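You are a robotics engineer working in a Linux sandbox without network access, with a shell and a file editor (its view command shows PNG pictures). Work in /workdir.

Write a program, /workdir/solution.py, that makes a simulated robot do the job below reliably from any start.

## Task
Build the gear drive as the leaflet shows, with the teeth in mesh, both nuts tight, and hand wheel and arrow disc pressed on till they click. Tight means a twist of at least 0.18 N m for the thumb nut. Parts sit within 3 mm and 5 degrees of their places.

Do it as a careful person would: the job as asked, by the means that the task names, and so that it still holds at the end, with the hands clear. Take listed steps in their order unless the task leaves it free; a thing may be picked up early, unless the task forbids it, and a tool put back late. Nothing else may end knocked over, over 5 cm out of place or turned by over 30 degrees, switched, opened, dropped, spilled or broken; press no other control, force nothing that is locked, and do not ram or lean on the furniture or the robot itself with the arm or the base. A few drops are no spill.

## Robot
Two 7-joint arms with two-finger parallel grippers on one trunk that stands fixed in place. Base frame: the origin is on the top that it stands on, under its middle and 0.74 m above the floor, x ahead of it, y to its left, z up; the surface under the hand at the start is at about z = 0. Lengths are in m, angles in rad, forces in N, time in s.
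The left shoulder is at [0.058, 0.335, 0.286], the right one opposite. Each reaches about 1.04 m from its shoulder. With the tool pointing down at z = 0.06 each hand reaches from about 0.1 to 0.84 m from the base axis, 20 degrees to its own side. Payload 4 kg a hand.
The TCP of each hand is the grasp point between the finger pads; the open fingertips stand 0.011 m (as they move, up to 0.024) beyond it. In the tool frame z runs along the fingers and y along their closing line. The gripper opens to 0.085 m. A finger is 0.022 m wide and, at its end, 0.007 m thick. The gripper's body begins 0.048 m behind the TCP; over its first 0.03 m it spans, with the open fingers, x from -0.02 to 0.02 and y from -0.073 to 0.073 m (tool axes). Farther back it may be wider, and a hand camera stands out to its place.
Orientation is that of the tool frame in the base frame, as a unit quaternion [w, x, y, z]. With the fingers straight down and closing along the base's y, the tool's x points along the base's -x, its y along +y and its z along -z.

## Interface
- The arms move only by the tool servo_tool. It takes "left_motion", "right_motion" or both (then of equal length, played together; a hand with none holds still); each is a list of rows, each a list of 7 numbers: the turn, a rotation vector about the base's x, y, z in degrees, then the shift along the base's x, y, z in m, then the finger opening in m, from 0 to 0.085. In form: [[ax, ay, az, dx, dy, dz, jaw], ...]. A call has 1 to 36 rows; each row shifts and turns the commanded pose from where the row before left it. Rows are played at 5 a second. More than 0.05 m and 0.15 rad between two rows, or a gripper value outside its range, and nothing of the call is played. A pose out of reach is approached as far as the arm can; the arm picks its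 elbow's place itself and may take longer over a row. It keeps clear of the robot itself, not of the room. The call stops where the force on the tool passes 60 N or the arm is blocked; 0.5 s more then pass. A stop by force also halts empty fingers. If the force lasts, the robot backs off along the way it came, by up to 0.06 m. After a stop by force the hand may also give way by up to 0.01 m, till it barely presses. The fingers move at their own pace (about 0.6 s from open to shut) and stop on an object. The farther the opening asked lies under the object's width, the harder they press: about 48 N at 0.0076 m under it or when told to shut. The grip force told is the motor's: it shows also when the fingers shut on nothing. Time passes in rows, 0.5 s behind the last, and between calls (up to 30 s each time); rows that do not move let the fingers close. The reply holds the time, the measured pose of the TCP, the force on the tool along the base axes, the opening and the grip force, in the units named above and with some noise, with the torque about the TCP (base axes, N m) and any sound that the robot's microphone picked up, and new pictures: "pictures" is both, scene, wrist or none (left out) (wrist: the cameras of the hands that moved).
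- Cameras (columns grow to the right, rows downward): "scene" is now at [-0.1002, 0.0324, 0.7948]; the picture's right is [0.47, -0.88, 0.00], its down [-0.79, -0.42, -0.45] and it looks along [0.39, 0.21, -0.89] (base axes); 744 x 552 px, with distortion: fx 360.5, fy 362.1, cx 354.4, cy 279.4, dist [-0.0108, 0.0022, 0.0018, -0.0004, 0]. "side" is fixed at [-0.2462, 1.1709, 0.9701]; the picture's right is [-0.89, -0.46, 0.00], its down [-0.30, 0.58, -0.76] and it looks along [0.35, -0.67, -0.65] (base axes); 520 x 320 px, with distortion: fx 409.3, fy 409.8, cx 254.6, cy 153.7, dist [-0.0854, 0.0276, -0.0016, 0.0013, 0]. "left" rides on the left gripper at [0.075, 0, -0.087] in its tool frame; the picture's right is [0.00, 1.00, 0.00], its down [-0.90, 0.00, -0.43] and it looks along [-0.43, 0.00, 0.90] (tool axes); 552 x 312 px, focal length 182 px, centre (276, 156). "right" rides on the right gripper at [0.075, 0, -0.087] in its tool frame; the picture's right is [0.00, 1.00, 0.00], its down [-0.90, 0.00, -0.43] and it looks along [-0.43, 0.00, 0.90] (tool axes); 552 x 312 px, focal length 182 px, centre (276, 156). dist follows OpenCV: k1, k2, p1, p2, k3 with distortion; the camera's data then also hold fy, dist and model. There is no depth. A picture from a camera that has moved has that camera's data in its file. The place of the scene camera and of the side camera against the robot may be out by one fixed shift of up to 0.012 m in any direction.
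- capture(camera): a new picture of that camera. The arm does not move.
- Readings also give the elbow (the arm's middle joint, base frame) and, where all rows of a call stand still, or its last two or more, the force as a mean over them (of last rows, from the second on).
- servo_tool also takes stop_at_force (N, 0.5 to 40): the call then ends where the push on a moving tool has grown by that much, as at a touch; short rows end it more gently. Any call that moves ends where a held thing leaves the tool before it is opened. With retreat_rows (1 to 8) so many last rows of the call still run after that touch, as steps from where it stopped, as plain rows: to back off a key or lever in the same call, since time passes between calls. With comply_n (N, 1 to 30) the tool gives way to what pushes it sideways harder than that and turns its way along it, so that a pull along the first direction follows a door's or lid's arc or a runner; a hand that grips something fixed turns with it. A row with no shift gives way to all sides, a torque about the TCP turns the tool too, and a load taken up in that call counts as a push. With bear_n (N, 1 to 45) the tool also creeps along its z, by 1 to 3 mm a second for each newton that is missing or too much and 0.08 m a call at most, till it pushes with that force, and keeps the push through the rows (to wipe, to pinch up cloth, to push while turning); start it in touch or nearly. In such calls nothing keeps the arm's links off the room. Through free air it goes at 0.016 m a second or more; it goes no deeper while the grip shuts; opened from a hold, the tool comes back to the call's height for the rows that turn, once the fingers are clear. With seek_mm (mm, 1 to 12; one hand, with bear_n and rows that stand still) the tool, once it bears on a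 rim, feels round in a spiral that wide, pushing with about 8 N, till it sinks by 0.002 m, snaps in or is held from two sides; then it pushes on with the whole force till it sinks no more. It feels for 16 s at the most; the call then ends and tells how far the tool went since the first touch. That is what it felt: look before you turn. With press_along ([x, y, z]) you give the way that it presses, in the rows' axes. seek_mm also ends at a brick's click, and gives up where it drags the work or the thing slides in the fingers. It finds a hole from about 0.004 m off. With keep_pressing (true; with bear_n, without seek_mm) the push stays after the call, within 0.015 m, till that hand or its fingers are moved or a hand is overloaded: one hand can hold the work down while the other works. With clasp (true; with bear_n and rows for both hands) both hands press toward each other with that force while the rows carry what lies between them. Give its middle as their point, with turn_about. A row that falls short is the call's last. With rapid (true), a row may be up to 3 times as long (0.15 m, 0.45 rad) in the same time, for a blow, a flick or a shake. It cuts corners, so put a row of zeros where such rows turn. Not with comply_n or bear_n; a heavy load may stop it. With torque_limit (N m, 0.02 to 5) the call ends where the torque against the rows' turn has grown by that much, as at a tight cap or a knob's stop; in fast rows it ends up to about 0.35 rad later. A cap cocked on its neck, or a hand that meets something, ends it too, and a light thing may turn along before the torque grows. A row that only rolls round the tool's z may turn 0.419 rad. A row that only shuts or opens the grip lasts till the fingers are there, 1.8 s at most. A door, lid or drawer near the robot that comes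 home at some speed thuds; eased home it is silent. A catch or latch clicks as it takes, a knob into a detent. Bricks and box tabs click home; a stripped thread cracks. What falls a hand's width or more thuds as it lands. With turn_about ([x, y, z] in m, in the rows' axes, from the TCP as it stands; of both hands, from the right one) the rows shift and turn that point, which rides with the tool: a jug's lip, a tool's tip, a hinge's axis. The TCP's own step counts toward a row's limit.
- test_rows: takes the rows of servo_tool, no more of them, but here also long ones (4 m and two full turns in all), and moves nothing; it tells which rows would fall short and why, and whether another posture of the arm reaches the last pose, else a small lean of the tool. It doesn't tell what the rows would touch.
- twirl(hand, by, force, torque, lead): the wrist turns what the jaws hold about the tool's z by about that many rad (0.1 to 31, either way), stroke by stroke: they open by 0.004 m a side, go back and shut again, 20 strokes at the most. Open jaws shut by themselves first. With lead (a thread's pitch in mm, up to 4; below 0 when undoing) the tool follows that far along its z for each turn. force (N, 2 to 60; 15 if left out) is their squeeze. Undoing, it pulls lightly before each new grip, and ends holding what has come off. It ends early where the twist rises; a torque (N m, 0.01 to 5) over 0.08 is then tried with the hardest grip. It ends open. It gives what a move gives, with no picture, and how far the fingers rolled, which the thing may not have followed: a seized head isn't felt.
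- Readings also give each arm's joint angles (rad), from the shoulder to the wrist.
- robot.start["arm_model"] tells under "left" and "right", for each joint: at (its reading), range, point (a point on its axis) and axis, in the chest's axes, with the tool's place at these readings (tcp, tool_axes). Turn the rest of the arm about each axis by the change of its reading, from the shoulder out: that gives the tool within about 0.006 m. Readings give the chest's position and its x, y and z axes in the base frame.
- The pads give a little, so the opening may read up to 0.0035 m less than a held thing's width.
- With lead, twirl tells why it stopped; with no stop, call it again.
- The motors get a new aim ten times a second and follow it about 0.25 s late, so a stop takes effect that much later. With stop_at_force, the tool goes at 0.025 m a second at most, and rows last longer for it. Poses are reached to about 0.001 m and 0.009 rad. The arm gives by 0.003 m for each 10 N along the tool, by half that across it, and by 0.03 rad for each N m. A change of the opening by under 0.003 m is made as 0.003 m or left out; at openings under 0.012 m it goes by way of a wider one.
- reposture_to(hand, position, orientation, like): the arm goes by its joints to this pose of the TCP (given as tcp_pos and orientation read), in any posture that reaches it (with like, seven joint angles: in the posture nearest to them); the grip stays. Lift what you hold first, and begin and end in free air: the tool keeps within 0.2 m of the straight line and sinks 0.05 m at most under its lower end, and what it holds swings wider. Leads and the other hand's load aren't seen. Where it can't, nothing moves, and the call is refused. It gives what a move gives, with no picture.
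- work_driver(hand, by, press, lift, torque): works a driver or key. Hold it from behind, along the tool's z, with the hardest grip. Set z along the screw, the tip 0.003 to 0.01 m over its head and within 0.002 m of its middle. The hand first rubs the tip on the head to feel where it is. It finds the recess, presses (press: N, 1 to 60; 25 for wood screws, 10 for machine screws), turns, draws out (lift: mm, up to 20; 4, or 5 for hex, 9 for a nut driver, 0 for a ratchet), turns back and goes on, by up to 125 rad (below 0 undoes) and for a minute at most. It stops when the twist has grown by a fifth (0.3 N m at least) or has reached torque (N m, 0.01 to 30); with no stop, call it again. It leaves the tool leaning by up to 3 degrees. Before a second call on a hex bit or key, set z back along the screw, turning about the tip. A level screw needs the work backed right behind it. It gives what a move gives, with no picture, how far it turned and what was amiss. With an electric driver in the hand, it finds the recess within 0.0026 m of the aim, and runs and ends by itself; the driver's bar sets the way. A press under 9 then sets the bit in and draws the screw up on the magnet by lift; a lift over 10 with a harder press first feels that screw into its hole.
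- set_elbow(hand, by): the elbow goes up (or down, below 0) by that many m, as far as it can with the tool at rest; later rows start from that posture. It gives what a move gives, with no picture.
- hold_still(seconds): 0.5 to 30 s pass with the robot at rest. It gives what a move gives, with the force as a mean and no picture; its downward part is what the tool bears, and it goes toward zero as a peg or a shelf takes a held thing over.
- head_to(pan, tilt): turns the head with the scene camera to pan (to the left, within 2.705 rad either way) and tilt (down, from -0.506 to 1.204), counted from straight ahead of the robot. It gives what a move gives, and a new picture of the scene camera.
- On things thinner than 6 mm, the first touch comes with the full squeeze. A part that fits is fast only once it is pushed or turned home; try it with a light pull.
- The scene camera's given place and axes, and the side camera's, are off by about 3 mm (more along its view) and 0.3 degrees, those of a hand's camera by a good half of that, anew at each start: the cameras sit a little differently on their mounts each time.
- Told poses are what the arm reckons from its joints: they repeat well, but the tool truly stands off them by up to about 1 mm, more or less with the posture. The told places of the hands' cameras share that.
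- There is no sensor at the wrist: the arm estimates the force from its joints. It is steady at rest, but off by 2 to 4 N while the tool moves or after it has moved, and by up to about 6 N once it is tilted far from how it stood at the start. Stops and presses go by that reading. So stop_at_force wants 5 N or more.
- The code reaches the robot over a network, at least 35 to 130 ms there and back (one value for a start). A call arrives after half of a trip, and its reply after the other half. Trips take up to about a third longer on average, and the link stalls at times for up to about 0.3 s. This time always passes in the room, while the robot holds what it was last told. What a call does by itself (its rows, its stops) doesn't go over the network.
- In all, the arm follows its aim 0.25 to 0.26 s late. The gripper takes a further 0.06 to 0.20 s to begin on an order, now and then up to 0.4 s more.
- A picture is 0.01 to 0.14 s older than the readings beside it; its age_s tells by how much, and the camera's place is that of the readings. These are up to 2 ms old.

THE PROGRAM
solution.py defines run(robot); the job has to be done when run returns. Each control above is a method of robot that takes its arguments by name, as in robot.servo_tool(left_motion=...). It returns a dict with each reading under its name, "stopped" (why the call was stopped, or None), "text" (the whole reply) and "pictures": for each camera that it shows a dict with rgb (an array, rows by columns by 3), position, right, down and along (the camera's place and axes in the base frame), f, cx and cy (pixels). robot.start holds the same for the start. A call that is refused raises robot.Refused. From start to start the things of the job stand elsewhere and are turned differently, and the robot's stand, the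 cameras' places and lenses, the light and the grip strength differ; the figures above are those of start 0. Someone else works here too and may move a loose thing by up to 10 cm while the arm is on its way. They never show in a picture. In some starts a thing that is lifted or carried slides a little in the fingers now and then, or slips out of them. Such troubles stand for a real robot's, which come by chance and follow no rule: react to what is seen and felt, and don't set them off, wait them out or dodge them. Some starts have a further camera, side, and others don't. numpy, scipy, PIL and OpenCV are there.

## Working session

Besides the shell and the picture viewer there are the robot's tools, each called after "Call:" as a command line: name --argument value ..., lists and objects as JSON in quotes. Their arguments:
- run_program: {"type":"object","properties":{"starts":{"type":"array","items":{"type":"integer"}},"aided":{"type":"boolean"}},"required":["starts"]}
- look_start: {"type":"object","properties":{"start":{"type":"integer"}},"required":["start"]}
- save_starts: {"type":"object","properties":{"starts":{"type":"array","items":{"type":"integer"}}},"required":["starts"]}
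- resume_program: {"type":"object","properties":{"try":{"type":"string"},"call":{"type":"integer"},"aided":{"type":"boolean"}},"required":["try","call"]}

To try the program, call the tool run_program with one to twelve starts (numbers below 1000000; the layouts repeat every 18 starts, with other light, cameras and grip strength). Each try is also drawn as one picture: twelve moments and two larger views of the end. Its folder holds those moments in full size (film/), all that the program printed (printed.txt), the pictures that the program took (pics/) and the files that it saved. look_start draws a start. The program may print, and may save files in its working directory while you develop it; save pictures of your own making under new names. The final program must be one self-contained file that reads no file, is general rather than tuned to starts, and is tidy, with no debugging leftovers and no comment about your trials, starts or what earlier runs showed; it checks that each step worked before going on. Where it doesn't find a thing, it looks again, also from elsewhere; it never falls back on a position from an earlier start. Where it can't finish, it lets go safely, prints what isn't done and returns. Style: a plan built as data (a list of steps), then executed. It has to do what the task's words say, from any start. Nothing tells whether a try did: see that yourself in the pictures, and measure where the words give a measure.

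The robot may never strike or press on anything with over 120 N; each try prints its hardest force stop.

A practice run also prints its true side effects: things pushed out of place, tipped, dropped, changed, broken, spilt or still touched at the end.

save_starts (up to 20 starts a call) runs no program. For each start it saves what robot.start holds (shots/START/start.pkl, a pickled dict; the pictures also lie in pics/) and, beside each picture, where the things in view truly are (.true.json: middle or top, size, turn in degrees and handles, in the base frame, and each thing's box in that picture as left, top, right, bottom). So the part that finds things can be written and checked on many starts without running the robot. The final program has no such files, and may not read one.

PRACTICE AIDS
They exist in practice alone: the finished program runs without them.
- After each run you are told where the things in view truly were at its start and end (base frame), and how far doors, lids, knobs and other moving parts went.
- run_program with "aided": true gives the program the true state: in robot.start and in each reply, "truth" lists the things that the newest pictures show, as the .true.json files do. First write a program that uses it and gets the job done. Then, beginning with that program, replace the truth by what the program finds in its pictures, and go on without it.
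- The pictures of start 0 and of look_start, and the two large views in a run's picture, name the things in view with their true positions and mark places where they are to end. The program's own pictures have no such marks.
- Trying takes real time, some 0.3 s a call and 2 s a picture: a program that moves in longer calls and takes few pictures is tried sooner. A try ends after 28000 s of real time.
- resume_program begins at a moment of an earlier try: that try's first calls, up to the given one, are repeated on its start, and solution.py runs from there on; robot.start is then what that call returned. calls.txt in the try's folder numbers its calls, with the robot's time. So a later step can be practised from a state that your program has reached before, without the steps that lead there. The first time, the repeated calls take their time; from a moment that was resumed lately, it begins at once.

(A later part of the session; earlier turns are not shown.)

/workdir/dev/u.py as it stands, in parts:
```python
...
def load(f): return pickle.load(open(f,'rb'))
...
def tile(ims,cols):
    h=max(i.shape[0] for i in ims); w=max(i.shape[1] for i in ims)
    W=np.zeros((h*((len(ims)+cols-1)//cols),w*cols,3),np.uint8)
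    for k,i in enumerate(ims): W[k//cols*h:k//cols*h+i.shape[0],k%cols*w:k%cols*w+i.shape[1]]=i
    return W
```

```bash
cd /workdir; grep -v "^lift\|^back\|^down\|^close\|^dz" runs/008*/printed.txt | sed -e "s/'foot_top_z'://g; s/'centre'://g; s/ z=\[[^]]*\]//; s/'tilt': 0,//g" | cut -c1-190 | head -70
```

```text
wheel      t=506.4 p=[266.4   2.   76.5] yaw=8.9 F=[3.1, 1.0, 0.9] T=[0.01, 0.44, -0.07] w=0.0472 g=37.2 stopped in row 10 (left hand): the force on the tool changed by as much as was asked;
[{ [0.266, 0.002, 0.068], 'yaw': -69.0, 'tilt': 1,  [0.053, 0.084]}]
bear10     t=508.0 p=[266.7   1.7  76.3] yaw=8.9 F=[2.4, 2.4, 9.6] T=[0.06, 0.42, -0.08] w=0.0472 g=37.8  
[{ [0.266, 0.002, 0.068], 'yaw': -69.0, 'tilt': 1,  [0.053, 0.084]}]
bear15     t=509.6 p=[266.5   1.7  76.3] yaw=8.9 F=[2.8, 2.4, 14.1] T=[0.09, 0.44, -0.08] w=0.0472 g=36.9  
[{ [0.266, 0.002, 0.068], 'yaw': -69.0, 'tilt': 1,  [0.053, 0.083]}]
bear20     t=511.2 p=[266.6   1.5  76.1] yaw=8.9 F=[2.3, 3.8, 21.4] T=[0.09, 0.46, -0.09] w=0.0472 g=37.2  
[{ [0.266, 0.002, 0.068], 'yaw': -69.0, 'tilt': 1,  [0.053, 0.083]}]
bear25     t=512.8 p=[266.8   2.   73.9] yaw=8.9 F=[2.0, 5.6, 24.0] T=[0.12, 0.38, 0.01] w=0.0472 g=37.4  {'heard': 'snap'}
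[{ [0.266, 0.002, 0.067], 'yaw': -69.0, 'tilt': 1,  [0.052, 0.082]}]
bear30     t=514.4 p=[267.2   2.2  70.2] yaw=8.8 F=[-0.2, 6.2, 25.8] T=[-0.15, 0.17, 0.01] w=0.0472 g=36.1  
[{ [0.267, 0.002, 0.067], 'yaw': -69.0, 'tilt': 1,  [0.052, 0.082]}]
bear40     t=516.0 p=[267.5   2.1  54.2] yaw=8.8 F=[1.3, 4.6, 26.1] T=[0.37, 0.32, 0.07] w=0.0468 g=35.1  
[{ [0.267, 0.002, 0.067], 'yaw': -69.0, 'tilt': 1,  [0.052, 0.082]}]
rest       t=517.2 p=[267.5   2.2  53.6] yaw=8.9 F=[2.0, 4.3, 25.9] T=[0.35, 0.31, 0.09] w=0.0468 g=34.9  
pull       t=518.1 p=[267.2   2.7  53.8] yaw=8.9 F=[2.7, -0.5, 1.7] T=[0.27, 0.19, 0.01] w=0.0468 g=34.2 stopped in row 2 (left hand): the force on the tool changed by as much as was asked; 
[{ [0.266, 0.003, 0.067], 'yaw': -69.0, 'tilt': 1,  [0.052, 0.082]}] [{ [0.326, 0.012, 0.031], 'yaw': 9.0,   [0.0, 0.061]}]
open       t=520.3 p=[266.    2.7  53.9] yaw=8.9 F=[1.2, -0.3, 1.4] T=[0.24, 0.21, -0.16] w=0.0605 g=0.2  
disc       t=538.2 p=[385.7  21.7  77.5] yaw=8.9 F=[1.8, 1.3, 1.7] T=[0.02, 0.24, -0.04] w=0.0413 g=41.5 stopped in row 9 (left hand): the force on the tool changed by as much as was asked; 
[{ [0.385, 0.022, 0.059], 'yaw': -2.0, 'tilt': 1,  [0.053, 0.066]}]
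bear10     t=539.8 p=[385.9  21.2  77.2] yaw=8.8 F=[1.3, 1.5, 11.1] T=[0.09, 0.27, 0.01] w=0.0413 g=42.1  
[{ [0.385, 0.021, 0.059], 'yaw': -2.0, 'tilt': 1,  [0.053, 0.065]}]
bear15     t=541.4 p=[385.9  21.1  77.1] yaw=8.8 F=[0.9, 2.0, 13.4] T=[0.12, 0.28, 0.03] w=0.0413 g=42.0  
[{ [0.385, 0.021, 0.059], 'yaw': -3.0, 'tilt': 1,  [0.053, 0.065]}]
bear20     t=543.0 p=[386.2  21.1  77. ] yaw=8.8 F=[-0.3, 3.4, 19.7] T=[0.16, 0.33, 0.01] w=0.0413 g=42.7  
[{ [0.385, 0.021, 0.059], 'yaw': -3.0, 'tilt': 1,  [0.053, 0.065]}]
bear25     t=544.6 p=[386.4  21.1  76.6] yaw=8.9 F=[0.2, 4.2, 23.6] T=[0.16, 0.31, 0.01] w=0.0413 g=42.2  
[{ [0.386, 0.021, 0.059], 'yaw': -3.0,   [0.053, 0.065]}]
bear30     t=546.2 p=[386.6  21.3  72.2] yaw=8.9 F=[1.4, 3.5, 24.7] T=[0.1, 0.37, 0.02] w=0.0413 g=42.0  {'heard': 'snap'}
[{ [0.385, 0.021, 0.058], 'yaw': -3.0,   [0.052, 0.064]}]
bear40     t=547.8 p=[386.9  21.4  63.2] yaw=8.8 F=[-0.7, 9.1, 38.9] T=[0.16, 0.55, 0.1] w=0.0413 g=40.0  
[{ [0.385, 0.021, 0.058], 'yaw': -4.0,   [0.052, 0.064]}]
rest       t=549.0 p=[386.9  21.4  63.2] yaw=8.8 F=[-0.8, 9.1, 38.8] T=[0.15, 0.51, 0.09] w=0.0413 g=39.7  
pull       t=550.0 p=[386.2  21.6  63.5] yaw=8.7 F=[1.9, 0.1, 1.5] T=[0.05, 0.22, -0.05] w=0.0413 g=39.5 stopped in row 2 (left hand): the force on the tool changed by as much as was asked; 
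[{ [0.385, 0.022, 0.058], 'yaw': -4.0,   [0.052, 0.064]}] [{ [0.326, 0.012, 0.031], 'yaw': 9.0,   [0.0, 0.061]}]
open       t=552.1 p=[385.2  21.9  63.6] yaw=8.8 F=[2.0, 1.0, 1.1] T=[0.11, 0.39, -0.05] w=0.055 g=0.1  
[{ [0.216, -0.006, 0.068], 'yaw': 52.0,   [0.06, 0.075]}, { [0.434, 0.029, 0.056], 'yaw': 31.0,   [0.049, 0.064]}]
turn       t=577.4 p=[217.1  -5.4  87.4] yaw=-30.3 F=[0.0, 0.9, 3.6] T=[0.6, 0.34, 0.01] w=0.0257 g=46.6  
{ [0.219, -0.006, 0.068], 'yaw': -178.0,   [0.061, 0.076]} [0.337, 0.981, -1.337, 2.042, 1.103, 1.129, 1.47]
turn       t=587.8 p=[217.8  -2.9  87.3] yaw=-29.5 F=[-0.1, 4.4, 5.5] T=[0.13, 0.01, 0.04] w=0.0269 g=38.5  
{ [0.217, -0.003, 0.063], 'yaw': -46.0, 'tilt': 18,  [0.05, 0.076]} [0.37, 0.883, -1.218, 2.044, 1.021, 1.023, 1.531]
turn       t=597.0 p=[217.2  -4.8  84. ] yaw=-30.9 F=[-4.9, 3.2, -0.3] T=[0.28, -0.07, 0.0] w=0.0261 g=27.1  
{ [0.217, -0.005, 0.062], 'yaw': 86.0,   [0.054, 0.069]} [0.375, 0.878, -1.199, 2.047, 1.019, 0.995, 1.559]
turn       t=607.0 p=[217.2  -5.   83.5] yaw=-29.4 F=[-0.3, 2.1, 2.0] T=[0.31, 0.24, 0.03] w=0.0261 g=27.2  
{ [0.217, -0.005, 0.061], 'yaw': -146.0,   [0.054, 0.069]} [0.374, 0.895, -1.222, 2.053, 1.047, 1.016, 1.503]
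turn       t=616.0 p=[217.3  -4.9  82.4] yaw=-30.1 F=[-3.4, 4.0, 1.4] T=[0.15, -0.04, 0.0] w=0.0257 g=28.1  
{ [0.217, -0.005, 0.061], 'yaw': -16.0,   [0.053, 0.068]} [0.379, 0.881, -1.197, 2.051, 1.028, 0.995, 1.538]
turn       t=627.5 p=[217.2  -4.7  80.8] yaw=-29.4 F=[-1.4, 2.7, -0.8] T=[0.25, 0.34, 0.0] w=0.0257 g=28.4  
{ [0.217, -0.004, 0.06], 'yaw': 115.0,   [0.052, 0.067]} [0.372, 0.902, -1.218, 2.051, 1.047, 1.016, 1.508]
turn       t=638.9 p=[217.1  -5.5  79.9] yaw=-29.8 F=[-1.7, 4.9, 2.0] T=[0.06, 0.0, 0.09] w=0.0257 g=28.1  
{ [0.217, -0.005, 0.059], 'yaw': -114.0,   [0.052, 0.067]} [0.393, 0.869, -1.171, 2.054, 1.026, 0.972, 1.532]
turn       t=648.5 p=[216.9  -4.8  79.3] yaw=-30.3 F=[-2.3, 2.5, 1.0] T=[0.36, 0.21, -0.05] w=0.0261 g=28.5  
{ [0.217, -0.005, 0.059], 'yaw': 16.0,   [0.051, 0.066]} [0.382, 0.894, -1.199, 2.054, 1.045, 0.998, 1.522]
turn       t=662.3 p=[216.8  -4.7  77.8] yaw=-29.4 F=[-2.6, 3.9, -0.6] T=[0.21, 0.28, 0.02] w=0.0257 g=28.5  
{ [0.217, -0.005, 0.058], 'yaw': 144.0,   [0.05, 0.065]} [0.375, 0.913, -1.22, 2.053, 1.061, 1.019, 1.496]
turn       t=673.4 p=[216.7  -4.8  76.9] yaw=-30.0 F=[-7.6, 3.3, 0.7] T=[0.18, 0.07, 0.09] w=0.0257 g=28.7  
{ [0.217, -0.005, 0.057], 'yaw': -85.0,   [0.05, 0.065]} [0.374, 0.922, -1.227, 2.056, 1.073, 1.023, 1.494]
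turn       t=684.9 p=[217.4  -5.   76.1] yaw=-30.0 F=[1.1, 3.9, -0.2] T=[0.16, 0.38, 0.03] w=0.0261 g=28.1  
{ [0.217, -0.005, 0.057], 'yaw': 59.0,   [0.049, 0.064]} [0.426, 0.819, -1.08, 2.056, 0.969, 0.897, 1.595]
turn       t=693.9 p=[217.2  -5.5  75.4] yaw=41.0 F=[3.3, 2.2, -1.7] T=[0.02, 0.5, -0.15] w=0.0257 g=27.4 stopped in row 8 (left hand): the torque grew by the amount asked; the commanded pos
{ [0.217, -0.005, 0.056], 'yaw': -58.0,   [0.049, 0.064]} [0.871, 0.546, -0.356, 2.072, 0.344, 0.579, 0.956]
tight      t=696.0 p=[217.2  -5.5  75.4] yaw=40.1 F=[2.1, 0.9, -1.3] T=[-0.25, 0.18, 0.4] w=0.0257 g=46.4  
{ [0.217, -0.005, 0.056], 'yaw': -59.0,   [0.049, 0.064]} [{ [0.326, 0.012, 0.031], 'yaw': 9.0,   [0.0, 0.061]}]
tight      t=696.8 p=[217.2  -5.4  75.4] yaw=38.1 F=[1.7, 0.2, -0.7] T=[-0.13, 0.16, 0.35] w=0.0257 g=46.8  
{ [0.217, -0.005, 0.056], 'yaw': -61.0,   [0.049, 0.064]} [{ [0.326, 0.012, 0.031], 'yaw': 9.0,   [0.0, 0.061]}]
tight      t=697.6 p=[217.2  -5.4  75.4] yaw=36.0 F=[1.5, 0.9, 0.5] T=[0.29, 0.32, 0.35] w=0.0257 g=46.7  
{ [0.217, -0.005, 0.056], 'yaw': -63.0,   [0.049, 0.064]} [{ [0.326, 0.012, 0.031], 'yaw': 9.0,   [0.0, 0.061]}]
tight      t=698.4 p=[217.2  -5.4  75.4] yaw=34.2 F=[1.0, 1.7, 1.9] T=[0.07, 0.21, 0.36] w=0.0257 g=46.6  
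{ [0.217, -0.005, 0.056], 'yaw': -64.0,   [0.049, 0.064]} [{ [0.326, 0.012, 0.031], 'yaw': 9.0,   [0.0, 0.061]}]
tight      t=699.2 p=[217.2  -5.3  75.3] yaw=32.3 F=[1.5, -0.1, 0.0] T=[0.23, 0.19, 0.49] w=0.0257 g=47.0  
```

```bash
cd /workdir; cat > tmp/a.py <<'E'
import sys; sys.path.insert(0,'dev')
from u import *
fs=['006_start14/s00held','006_start14/s01held','006_start14/s02held','006_start14/s03held','006_start14/s04held','006_start14/s05held','007_start14/s00held','007_start14/s01held','007_start14/nutheld','008_start14/wheelheld','008_start14/discheld','008_start14/discdone']
ims=[cv2.resize(load('runs/'+f+'.pkl')[0]['rgb'][:270,126:426,::-1],None,fx=1.6,fy=1.6,interpolation=cv2.INTER_CUBIC) for f in fs]
cv2.imwrite('tmp/m.png',tile(ims,4))
E
python3 tmp/a.py
```

```text
(no output)
```

View /workdir/tmp/m.png

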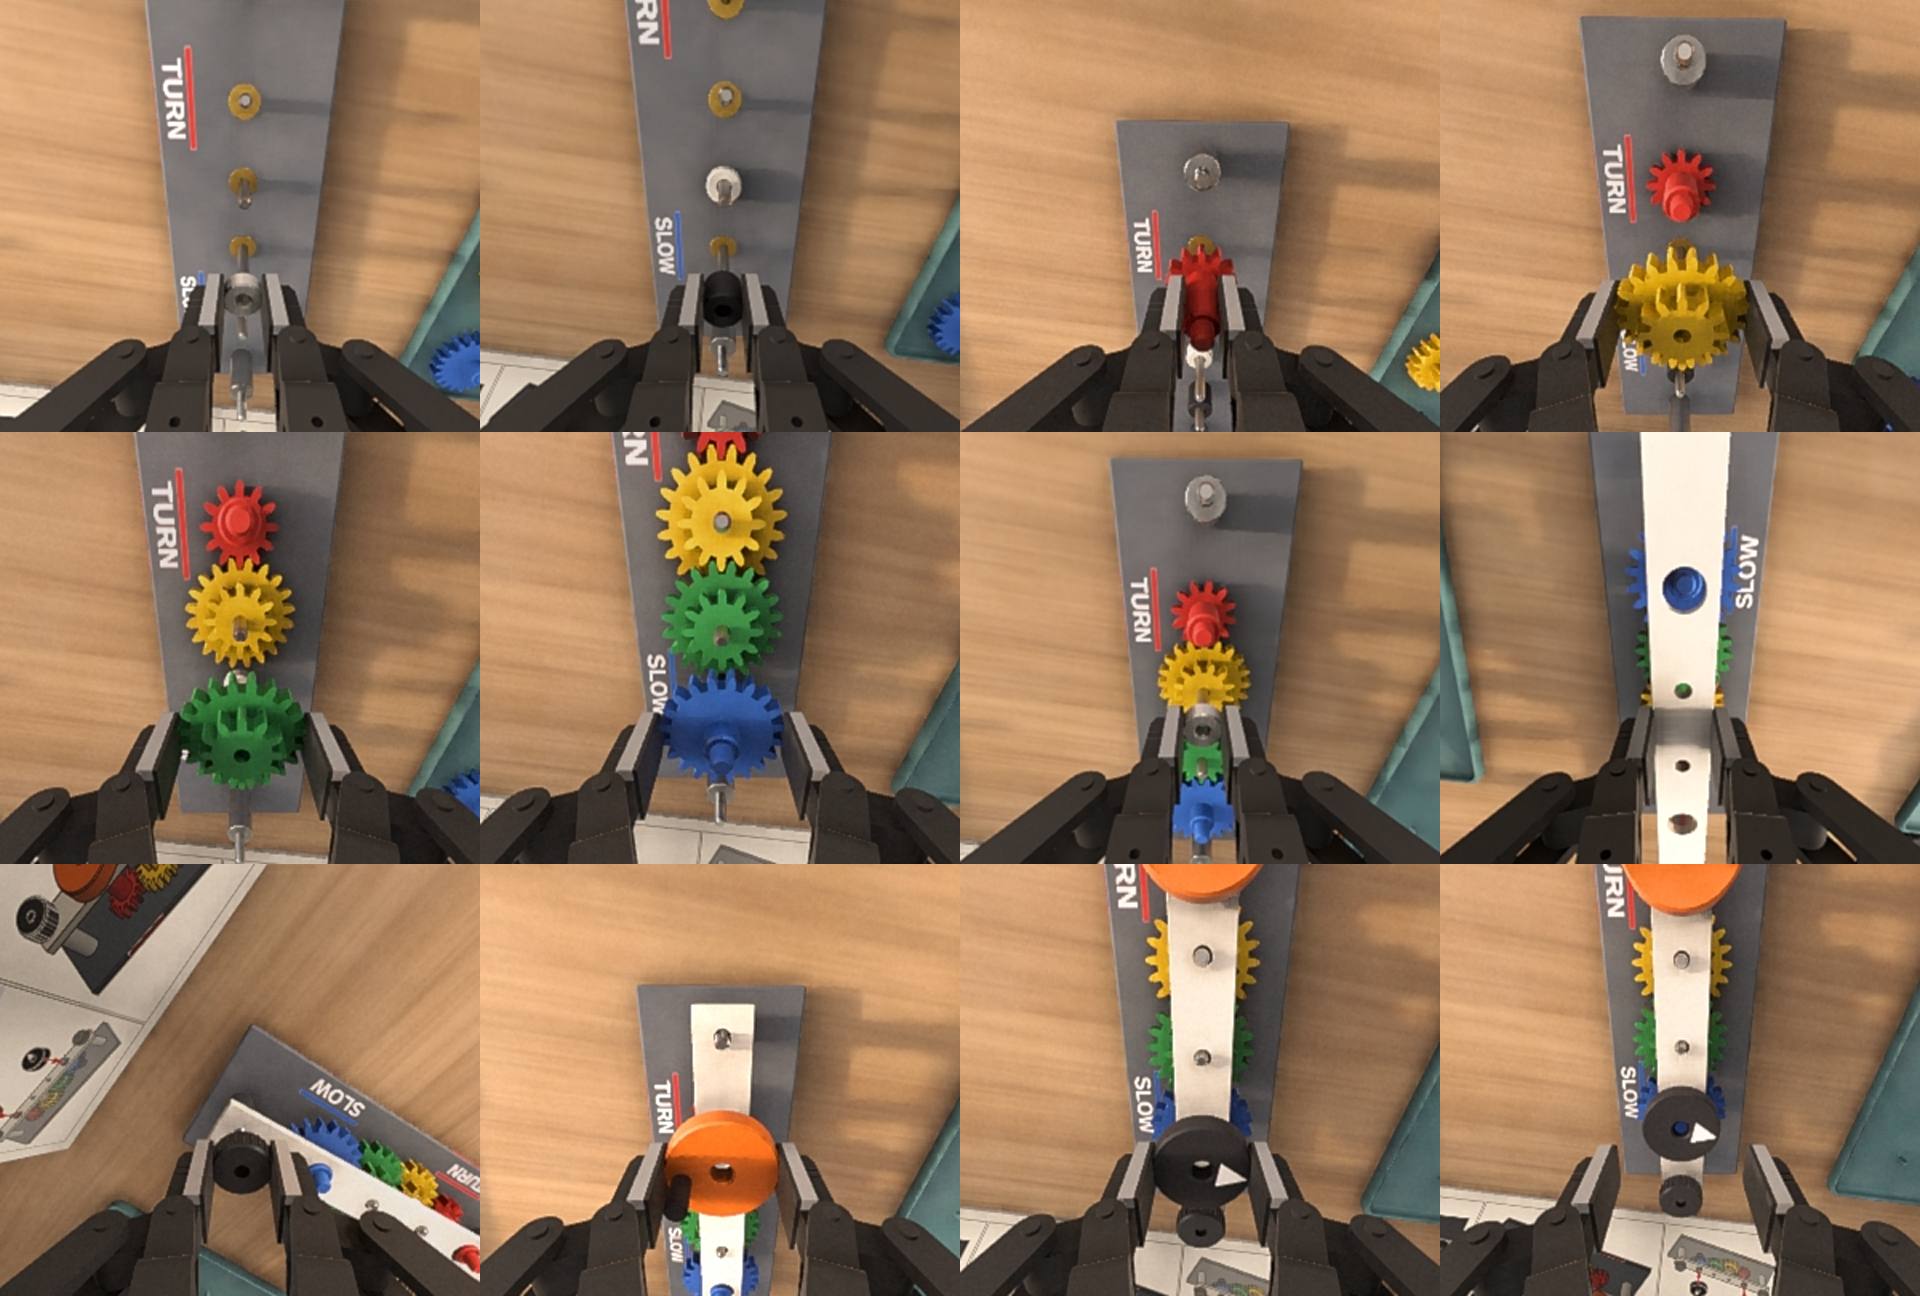

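```bash
cd /workdir; cat > tmp/a.py <<'E'
import sys,itertools; sys.path.insert(0,'dev')
from u import *
def pj(pic,P):
    R=np.array([pic['right'],pic['down'],pic['along']]); c=(np.array(P,float)-pic['position'])@R.T
    K=np.array([[pic['f'],0,pic['cx']],[0,pic.get('fy',pic['f']),pic['cy']],[0,0,1]])
    return cv2.projectPoints(c,np.zeros(3),np.zeros(3),K,np.array(pic.get('dist',np.zeros(5)),float))[0][:,0]
def box(lo,hi):
    C=np.array(list(itertools.product(*zip(lo,hi))))
    return [(a,b) for a,b in itertools.combinations(C,2) if (a!=b).sum()==1]
def circ(r,z): 
    t=np.linspace(0,6.283,17); P=np.c_[r*np.cos(t),r*np.sin(t),0*t+z]; return list(zip(P[:-1],P[1:]))
ims=[]
for s,c,what in ((3,'side',0),(4,'side',0),(5,'scene',0),(10,'side',0),(10,'side','left'),(5,'side','left'),(6,'side','left'),(4,'side','left')):
    d=load(f'shots/{s}/start.pkl'); pic=d['pictures'][c]
    if not what:
        L=box([-0.1,-0.027,0.09],[0.08,0.027,0.115])+circ(0.058,0)+circ(0.058,0.045)+[(np.array([-0.02,0,0.11]),np.array([-0.12,0,0.78]))]; ctr=[0,0,0.08]
    else:
        L=box([0.06,-0.016,-0.115],[0.097,0.016,-0.08])+box([-0.07,-0.02,-0.11],[-0.035,0.02,-0.07])+box([0.04,-0.047,-0.175],[0.072,0.047,-0.14])+circ(0.045,-0.15)+circ(0.04,-0.09)
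        T=lambda p:p*[-1,1,-1]+d['left_tcp_pos']; L=[(T(a),T(b)) for a,b in L]; ctr=T(np.array([0,0,-0.09]))
    c0=pj(pic,[ctr])[0]; sc=np.linalg.norm(pic['position']-ctr)/pic['f']/0.0007
    M=np.array([[sc,0,200-sc*(c0[0]-.5)],[0,sc,200-sc*(c0[1]-.5)]])
    im=cv2.warpAffine(pic['rgb'][...,::-1].copy(),M,(400,400),flags=cv2.INTER_CUBIC)
    for a,b in L:
        q=((pj(pic,[a,b])-c0)*sc+200).astype(int); cv2.line(im,tuple(q[0]),tuple(q[1]),(0,255,0),1)
    ims.append(im)
cv2.imwrite('tmp/m.png',tile(ims,4))
E
python3 tmp/a.py
```

```text
(no output)
```

View /workdir/tmp/m.png

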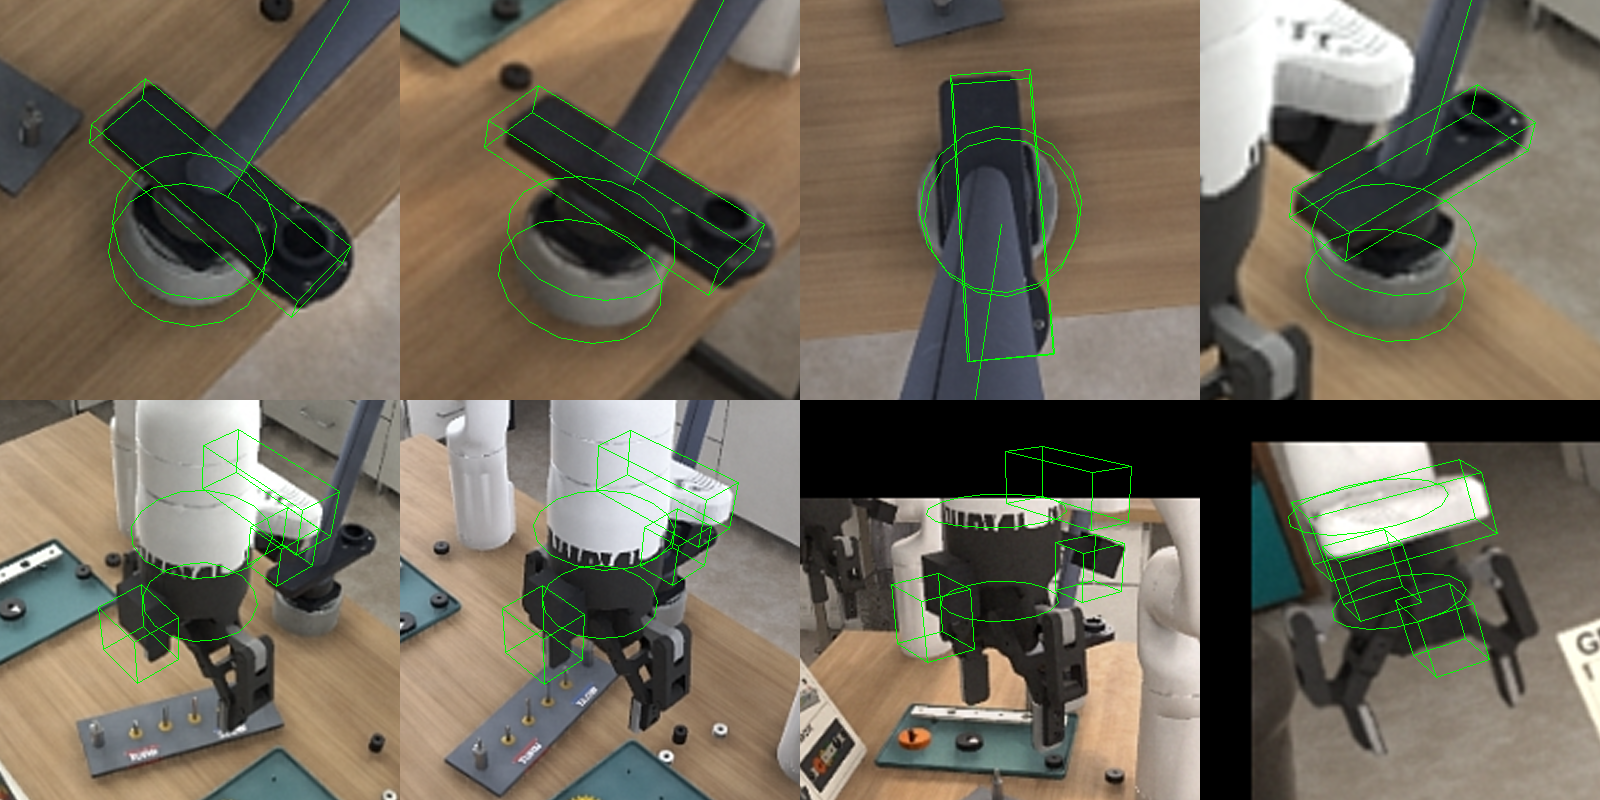

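```bash
cd /workdir; cat >> dev/u.py <<'E'
import json
def pj(pic,P):
    R=np.array([pic['right'],pic['down'],pic['along']]); c=(np.array(P,float)-pic['position'])@R.T
    K=np.array([[pic['f'],0,pic['cx']],[0,pic.get('fy',pic['f']),pic['cy']],[0,0,1]])
    return cv2.projectPoints(c,np.zeros(3),np.zeros(3),K,np.array(pic.get('dist',np.zeros(5)),float))[0][:,0]
def things(s):
    out={}
    for c in ['scene','left','right','side']:
        try: j=json.load(open(f'/workdir/shots/{s%18}/pics/000_{c}.true.json'))
        except FileNotFoundError: continue
        for t in j['things']: out[(t['name'],tuple(t['centre']))]=t
    return list(out.values())
E
cat > tmp/a.py <<'E'
import sys,itertools; sys.path.insert(0,'dev')
from u import *
rng=np.random.default_rng(0)
A=np.full((800,900,3),200,np.uint8);B=A.copy()
for s in range(18):
    d=load(f'shots/{s}/start.pkl'); T=things(s); row=[]
    for c in('scene','left','right'):
        pic=d['pictures'][c]; im=cv2.GaussianBlur(pic['rgb'].astype(np.float32),(0,0),0.7); L=np.log(im+10)
        u=L[...,0]-L[...,1]; v=L[...,2]-L[...,1]
        m=(u>0.08)&(u<0.45)&(v<-0.15)&(v>-0.6)&(im.mean(2)>50)
        w=np.median(L[m],0); row.append((np.exp(w)-10).round().astype(int))
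        def put(q):
            q=np.floor(q).astype(int); ok=(q[:,0]>=0)&(q[:,0]<im.shape[1])&(q[:,1]>=0)&(q[:,1]<(180 if c!='scene' else 552)); q=q[ok]
            for x,y in q:
                l=L[y,x]-w; col=tuple(int(k) for k in im[y,x,::-1])
                cv2.circle(A,(int(450+280*(l[0]-l[1])),int(450-280*(l[2]-l[1]))),1,col,-1)
                cv2.circle(B,(int(450+280*(l[0]-l[1])),int(250-250*(l.mean()))),1,col,-1)
        put(rng.uniform(0,1,(80,2))*[552,180] if c!='scene' else pj(pic,np.c_[rng.uniform(0.1,.5,80),rng.uniform(-.3,.4,80),np.zeros(80)]))
        for t in T:
            if 'size' not in t or 'leaflet' in t['name']: continue
            n=8; a=np.radians(t['yaw']); sx,sy,_=t['size']
            if sx==sy:
                th=rng.uniform(0,6.3,n); P=np.c_[np.cos(th),np.sin(th)]*sx*0.33
            else: P=rng.uniform(-.4,.4,(n,2))*[sx,sy]@np.array([[np.cos(a),np.sin(a)],[-np.sin(a),np.cos(a)]])
            z=min(t['foot_top_z'][1],t['foot_top_z'][0]+0.012)
            put(pj(pic,np.c_[P+t['centre'][:2],np.full(n,z)]))
    print(s,*row)
for I,y0,k in((A,450,280),(B,250,250)):
    for g in np.arange(-2,2.1,0.5):
        x=int(450+280*g); y=int(y0-k*g)
        cv2.line(I,(x,0),(x,800),(150,150,150),1); cv2.line(I,(0,y),(900,y),(150,150,150),1); cv2.putText(I,str(g),(x,12),0,.45,0); cv2.putText(I,str(g),(0,y),0,.45,0)
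cv2.imwrite('tmp/m.png',np.hstack([A,B]))
E
python3 tmp/a.py
```

```text
0 [151 126  94] [149 118  84] [193 158 116]
1 [144 113  83] [128  97  69] [186 151 115]
2 [143 117  87] [186 153 113] [198 162 123]
3 [120  97  74] [140 113  83] [189 156 122]
4 [116  90  72] [151 117  84] [190 156 114]
5 [130 106  84] [165 132 100] [159 135 107]
6 [155 131  96] [176 139  98] [177 145 108]
7 [135 111  83] [163 132  98] [202 170 130]
8 [133 107  82] [144 116  89] [150 126  96]
9 [157 133  99] [158 133  98] [198 160 112]
10 [143 120  90] [158 133 101] [209 183 150]
11 [133 109  86] [118  96  77] [157 129 103]
12 [155 124  94] [138 106  75] [210 164 119]
13 [135 106  77] [159 126  92] [195 156 112]
14 [159 121  86] [148 113  82] [184 143 104]
15 [145 112  79] [147 115  78] [190 144  99]
16 [142 113  83] [139 113  84] [138 109  80]
17 [109  84  63] [174 139 101] [170 140 106]
```

View /workdir/tmp/m.png

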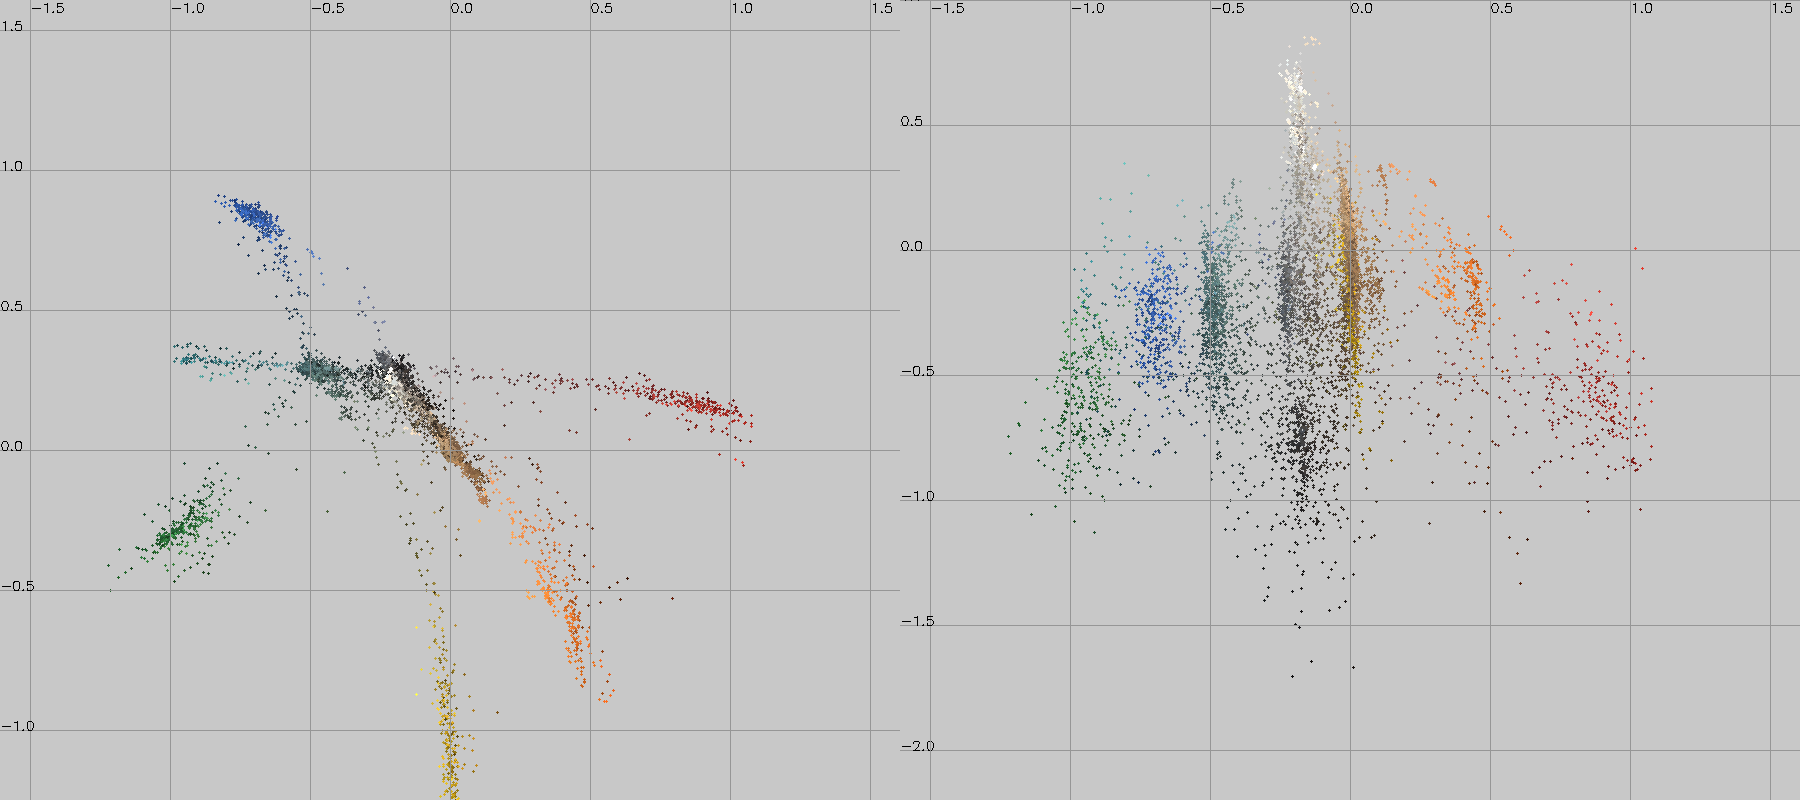

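```bash
cd /workdir && ls && ls dev runs tmp | head -120 && cat dev/u.py && cat dev/mont.py
```

```text
dev
pics
runs
shots
solution.py
start0
tab.py
tmp
dev:
base.py
mont.py
u.py

runs:
002_start1
003_start1
004_start1
005_start11
006_start14
007_start14
008_start14

tmp:
a.py
k.py
m.png
m2.png
sheet0.png
sheet1.png
sheet2.png
import numpy as np, cv2, pickle
from scipy.spatial.transform import Rotation as Rot
def load(f): return pickle.load(open(f,'rb'))
def proj(pic,P):
    d=np.asarray(P,float)-pic['position']
    z=d@pic['along']
    return np.stack([pic['cx']+pic['f']*(d@pic['right'])/z,pic['cy']+pic['f']*(d@pic['down'])/z],-1)
def ortho(pic,c,ex,ey,sx,sy,res):
    u=np.arange(-sx,sx,res); v=np.arange(sy,-sy,-res)
    U,V=np.meshgrid(u,v)
    P=np.array(c)+U[...,None]*np.array(ex)+V[...,None]*np.array(ey)
    q=(proj(pic,P)-0.5).astype(np.float32)
    im=cv2.remap(pic['rgb'][...,::-1].copy(),q[...,0],q[...,1],cv2.INTER_CUBIC)
    for x in np.arange(-20,21)*0.01:
        if abs(x)<sx:
            i=int((x+sx)/res); im[::4,i]=(0,255,255); cv2.putText(im,f'{x*1000:.0f}',(i+2,10),0,0.35,(0,255,255),1)
        if abs(x)<sy:
            i=int((sy-x)/res); im[i,::4]=(0,255,255); cv2.putText(im,f'{x*1000:.0f}',(2,i-2),0,0.35,(0,255,255),1)
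    return im
def tile(ims,cols):
    h=max(i.shape[0] for i in ims); w=max(i.shape[1] for i in ims)
    W=np.zeros((h*((len(ims)+cols-1)//cols),w*cols,3),np.uint8)
    for k,i in enumerate(ims): W[k//cols*h:k//cols*h+i.shape[0],k%cols*w:k%cols*w+i.shape[1]]=i
    return W
import json
def pj(pic,P):
    R=np.array([pic['right'],pic['down'],pic['along']]); c=(np.array(P,float)-pic['position'])@R.T
    K=np.array([[pic['f'],0,pic['cx']],[0,pic.get('fy',pic['f']),pic['cy']],[0,0,1]])
    return cv2.projectPoints(c,np.zeros(3),np.zeros(3),K,np.array(pic.get('dist',np.zeros(5)),float))[0][:,0]
def things(s):
    out={}
    for c in ['scene','left','right','side']:
        try: j=json.load(open(f'/workdir/shots/{s%18}/pics/000_{c}.true.json'))
        except FileNotFoundError: continue
        for t in j['things']: out[(t['name'],tuple(t['centre']))]=t
    return list(out.values())
import sys,cv2,numpy as np
# mont.py out cols scale rot files...
out,cols,sc,rot=sys.argv[1],int(sys.argv[2]),float(sys.argv[3]),int(sys.argv[4])
ims=[]
for f in sys.argv[5:]:
    crop=None
    if ':' in f: f,c=f.split(':'); crop=list(map(int,c.split(',')))
    im=cv2.imread(f)
    if crop: im=im[crop[1]:crop[3],crop[0]:crop[2]]
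    if rot: im=im[::-1,::-1]
    im=cv2.resize(im,None,fx=sc,fy=sc,interpolation=cv2.INTER_CUBIC)
    cv2.putText(im,f.split('/')[-1][:-4],(3,12),0,0.45,(0,255,255),1)
    ims.append(im)
h=max(i.shape[0] for i in ims); w=max(i.shape[1] for i in ims)
W=np.zeros((h*((len(ims)+cols-1)//cols),w*cols,3),np.uint8)
for k,i in enumerate(ims): W[k//cols*h:k//cols*h+i.shape[0],k%cols*w:k%cols*w+i.shape[1]]=i
cv2.imwrite(out,W)
```

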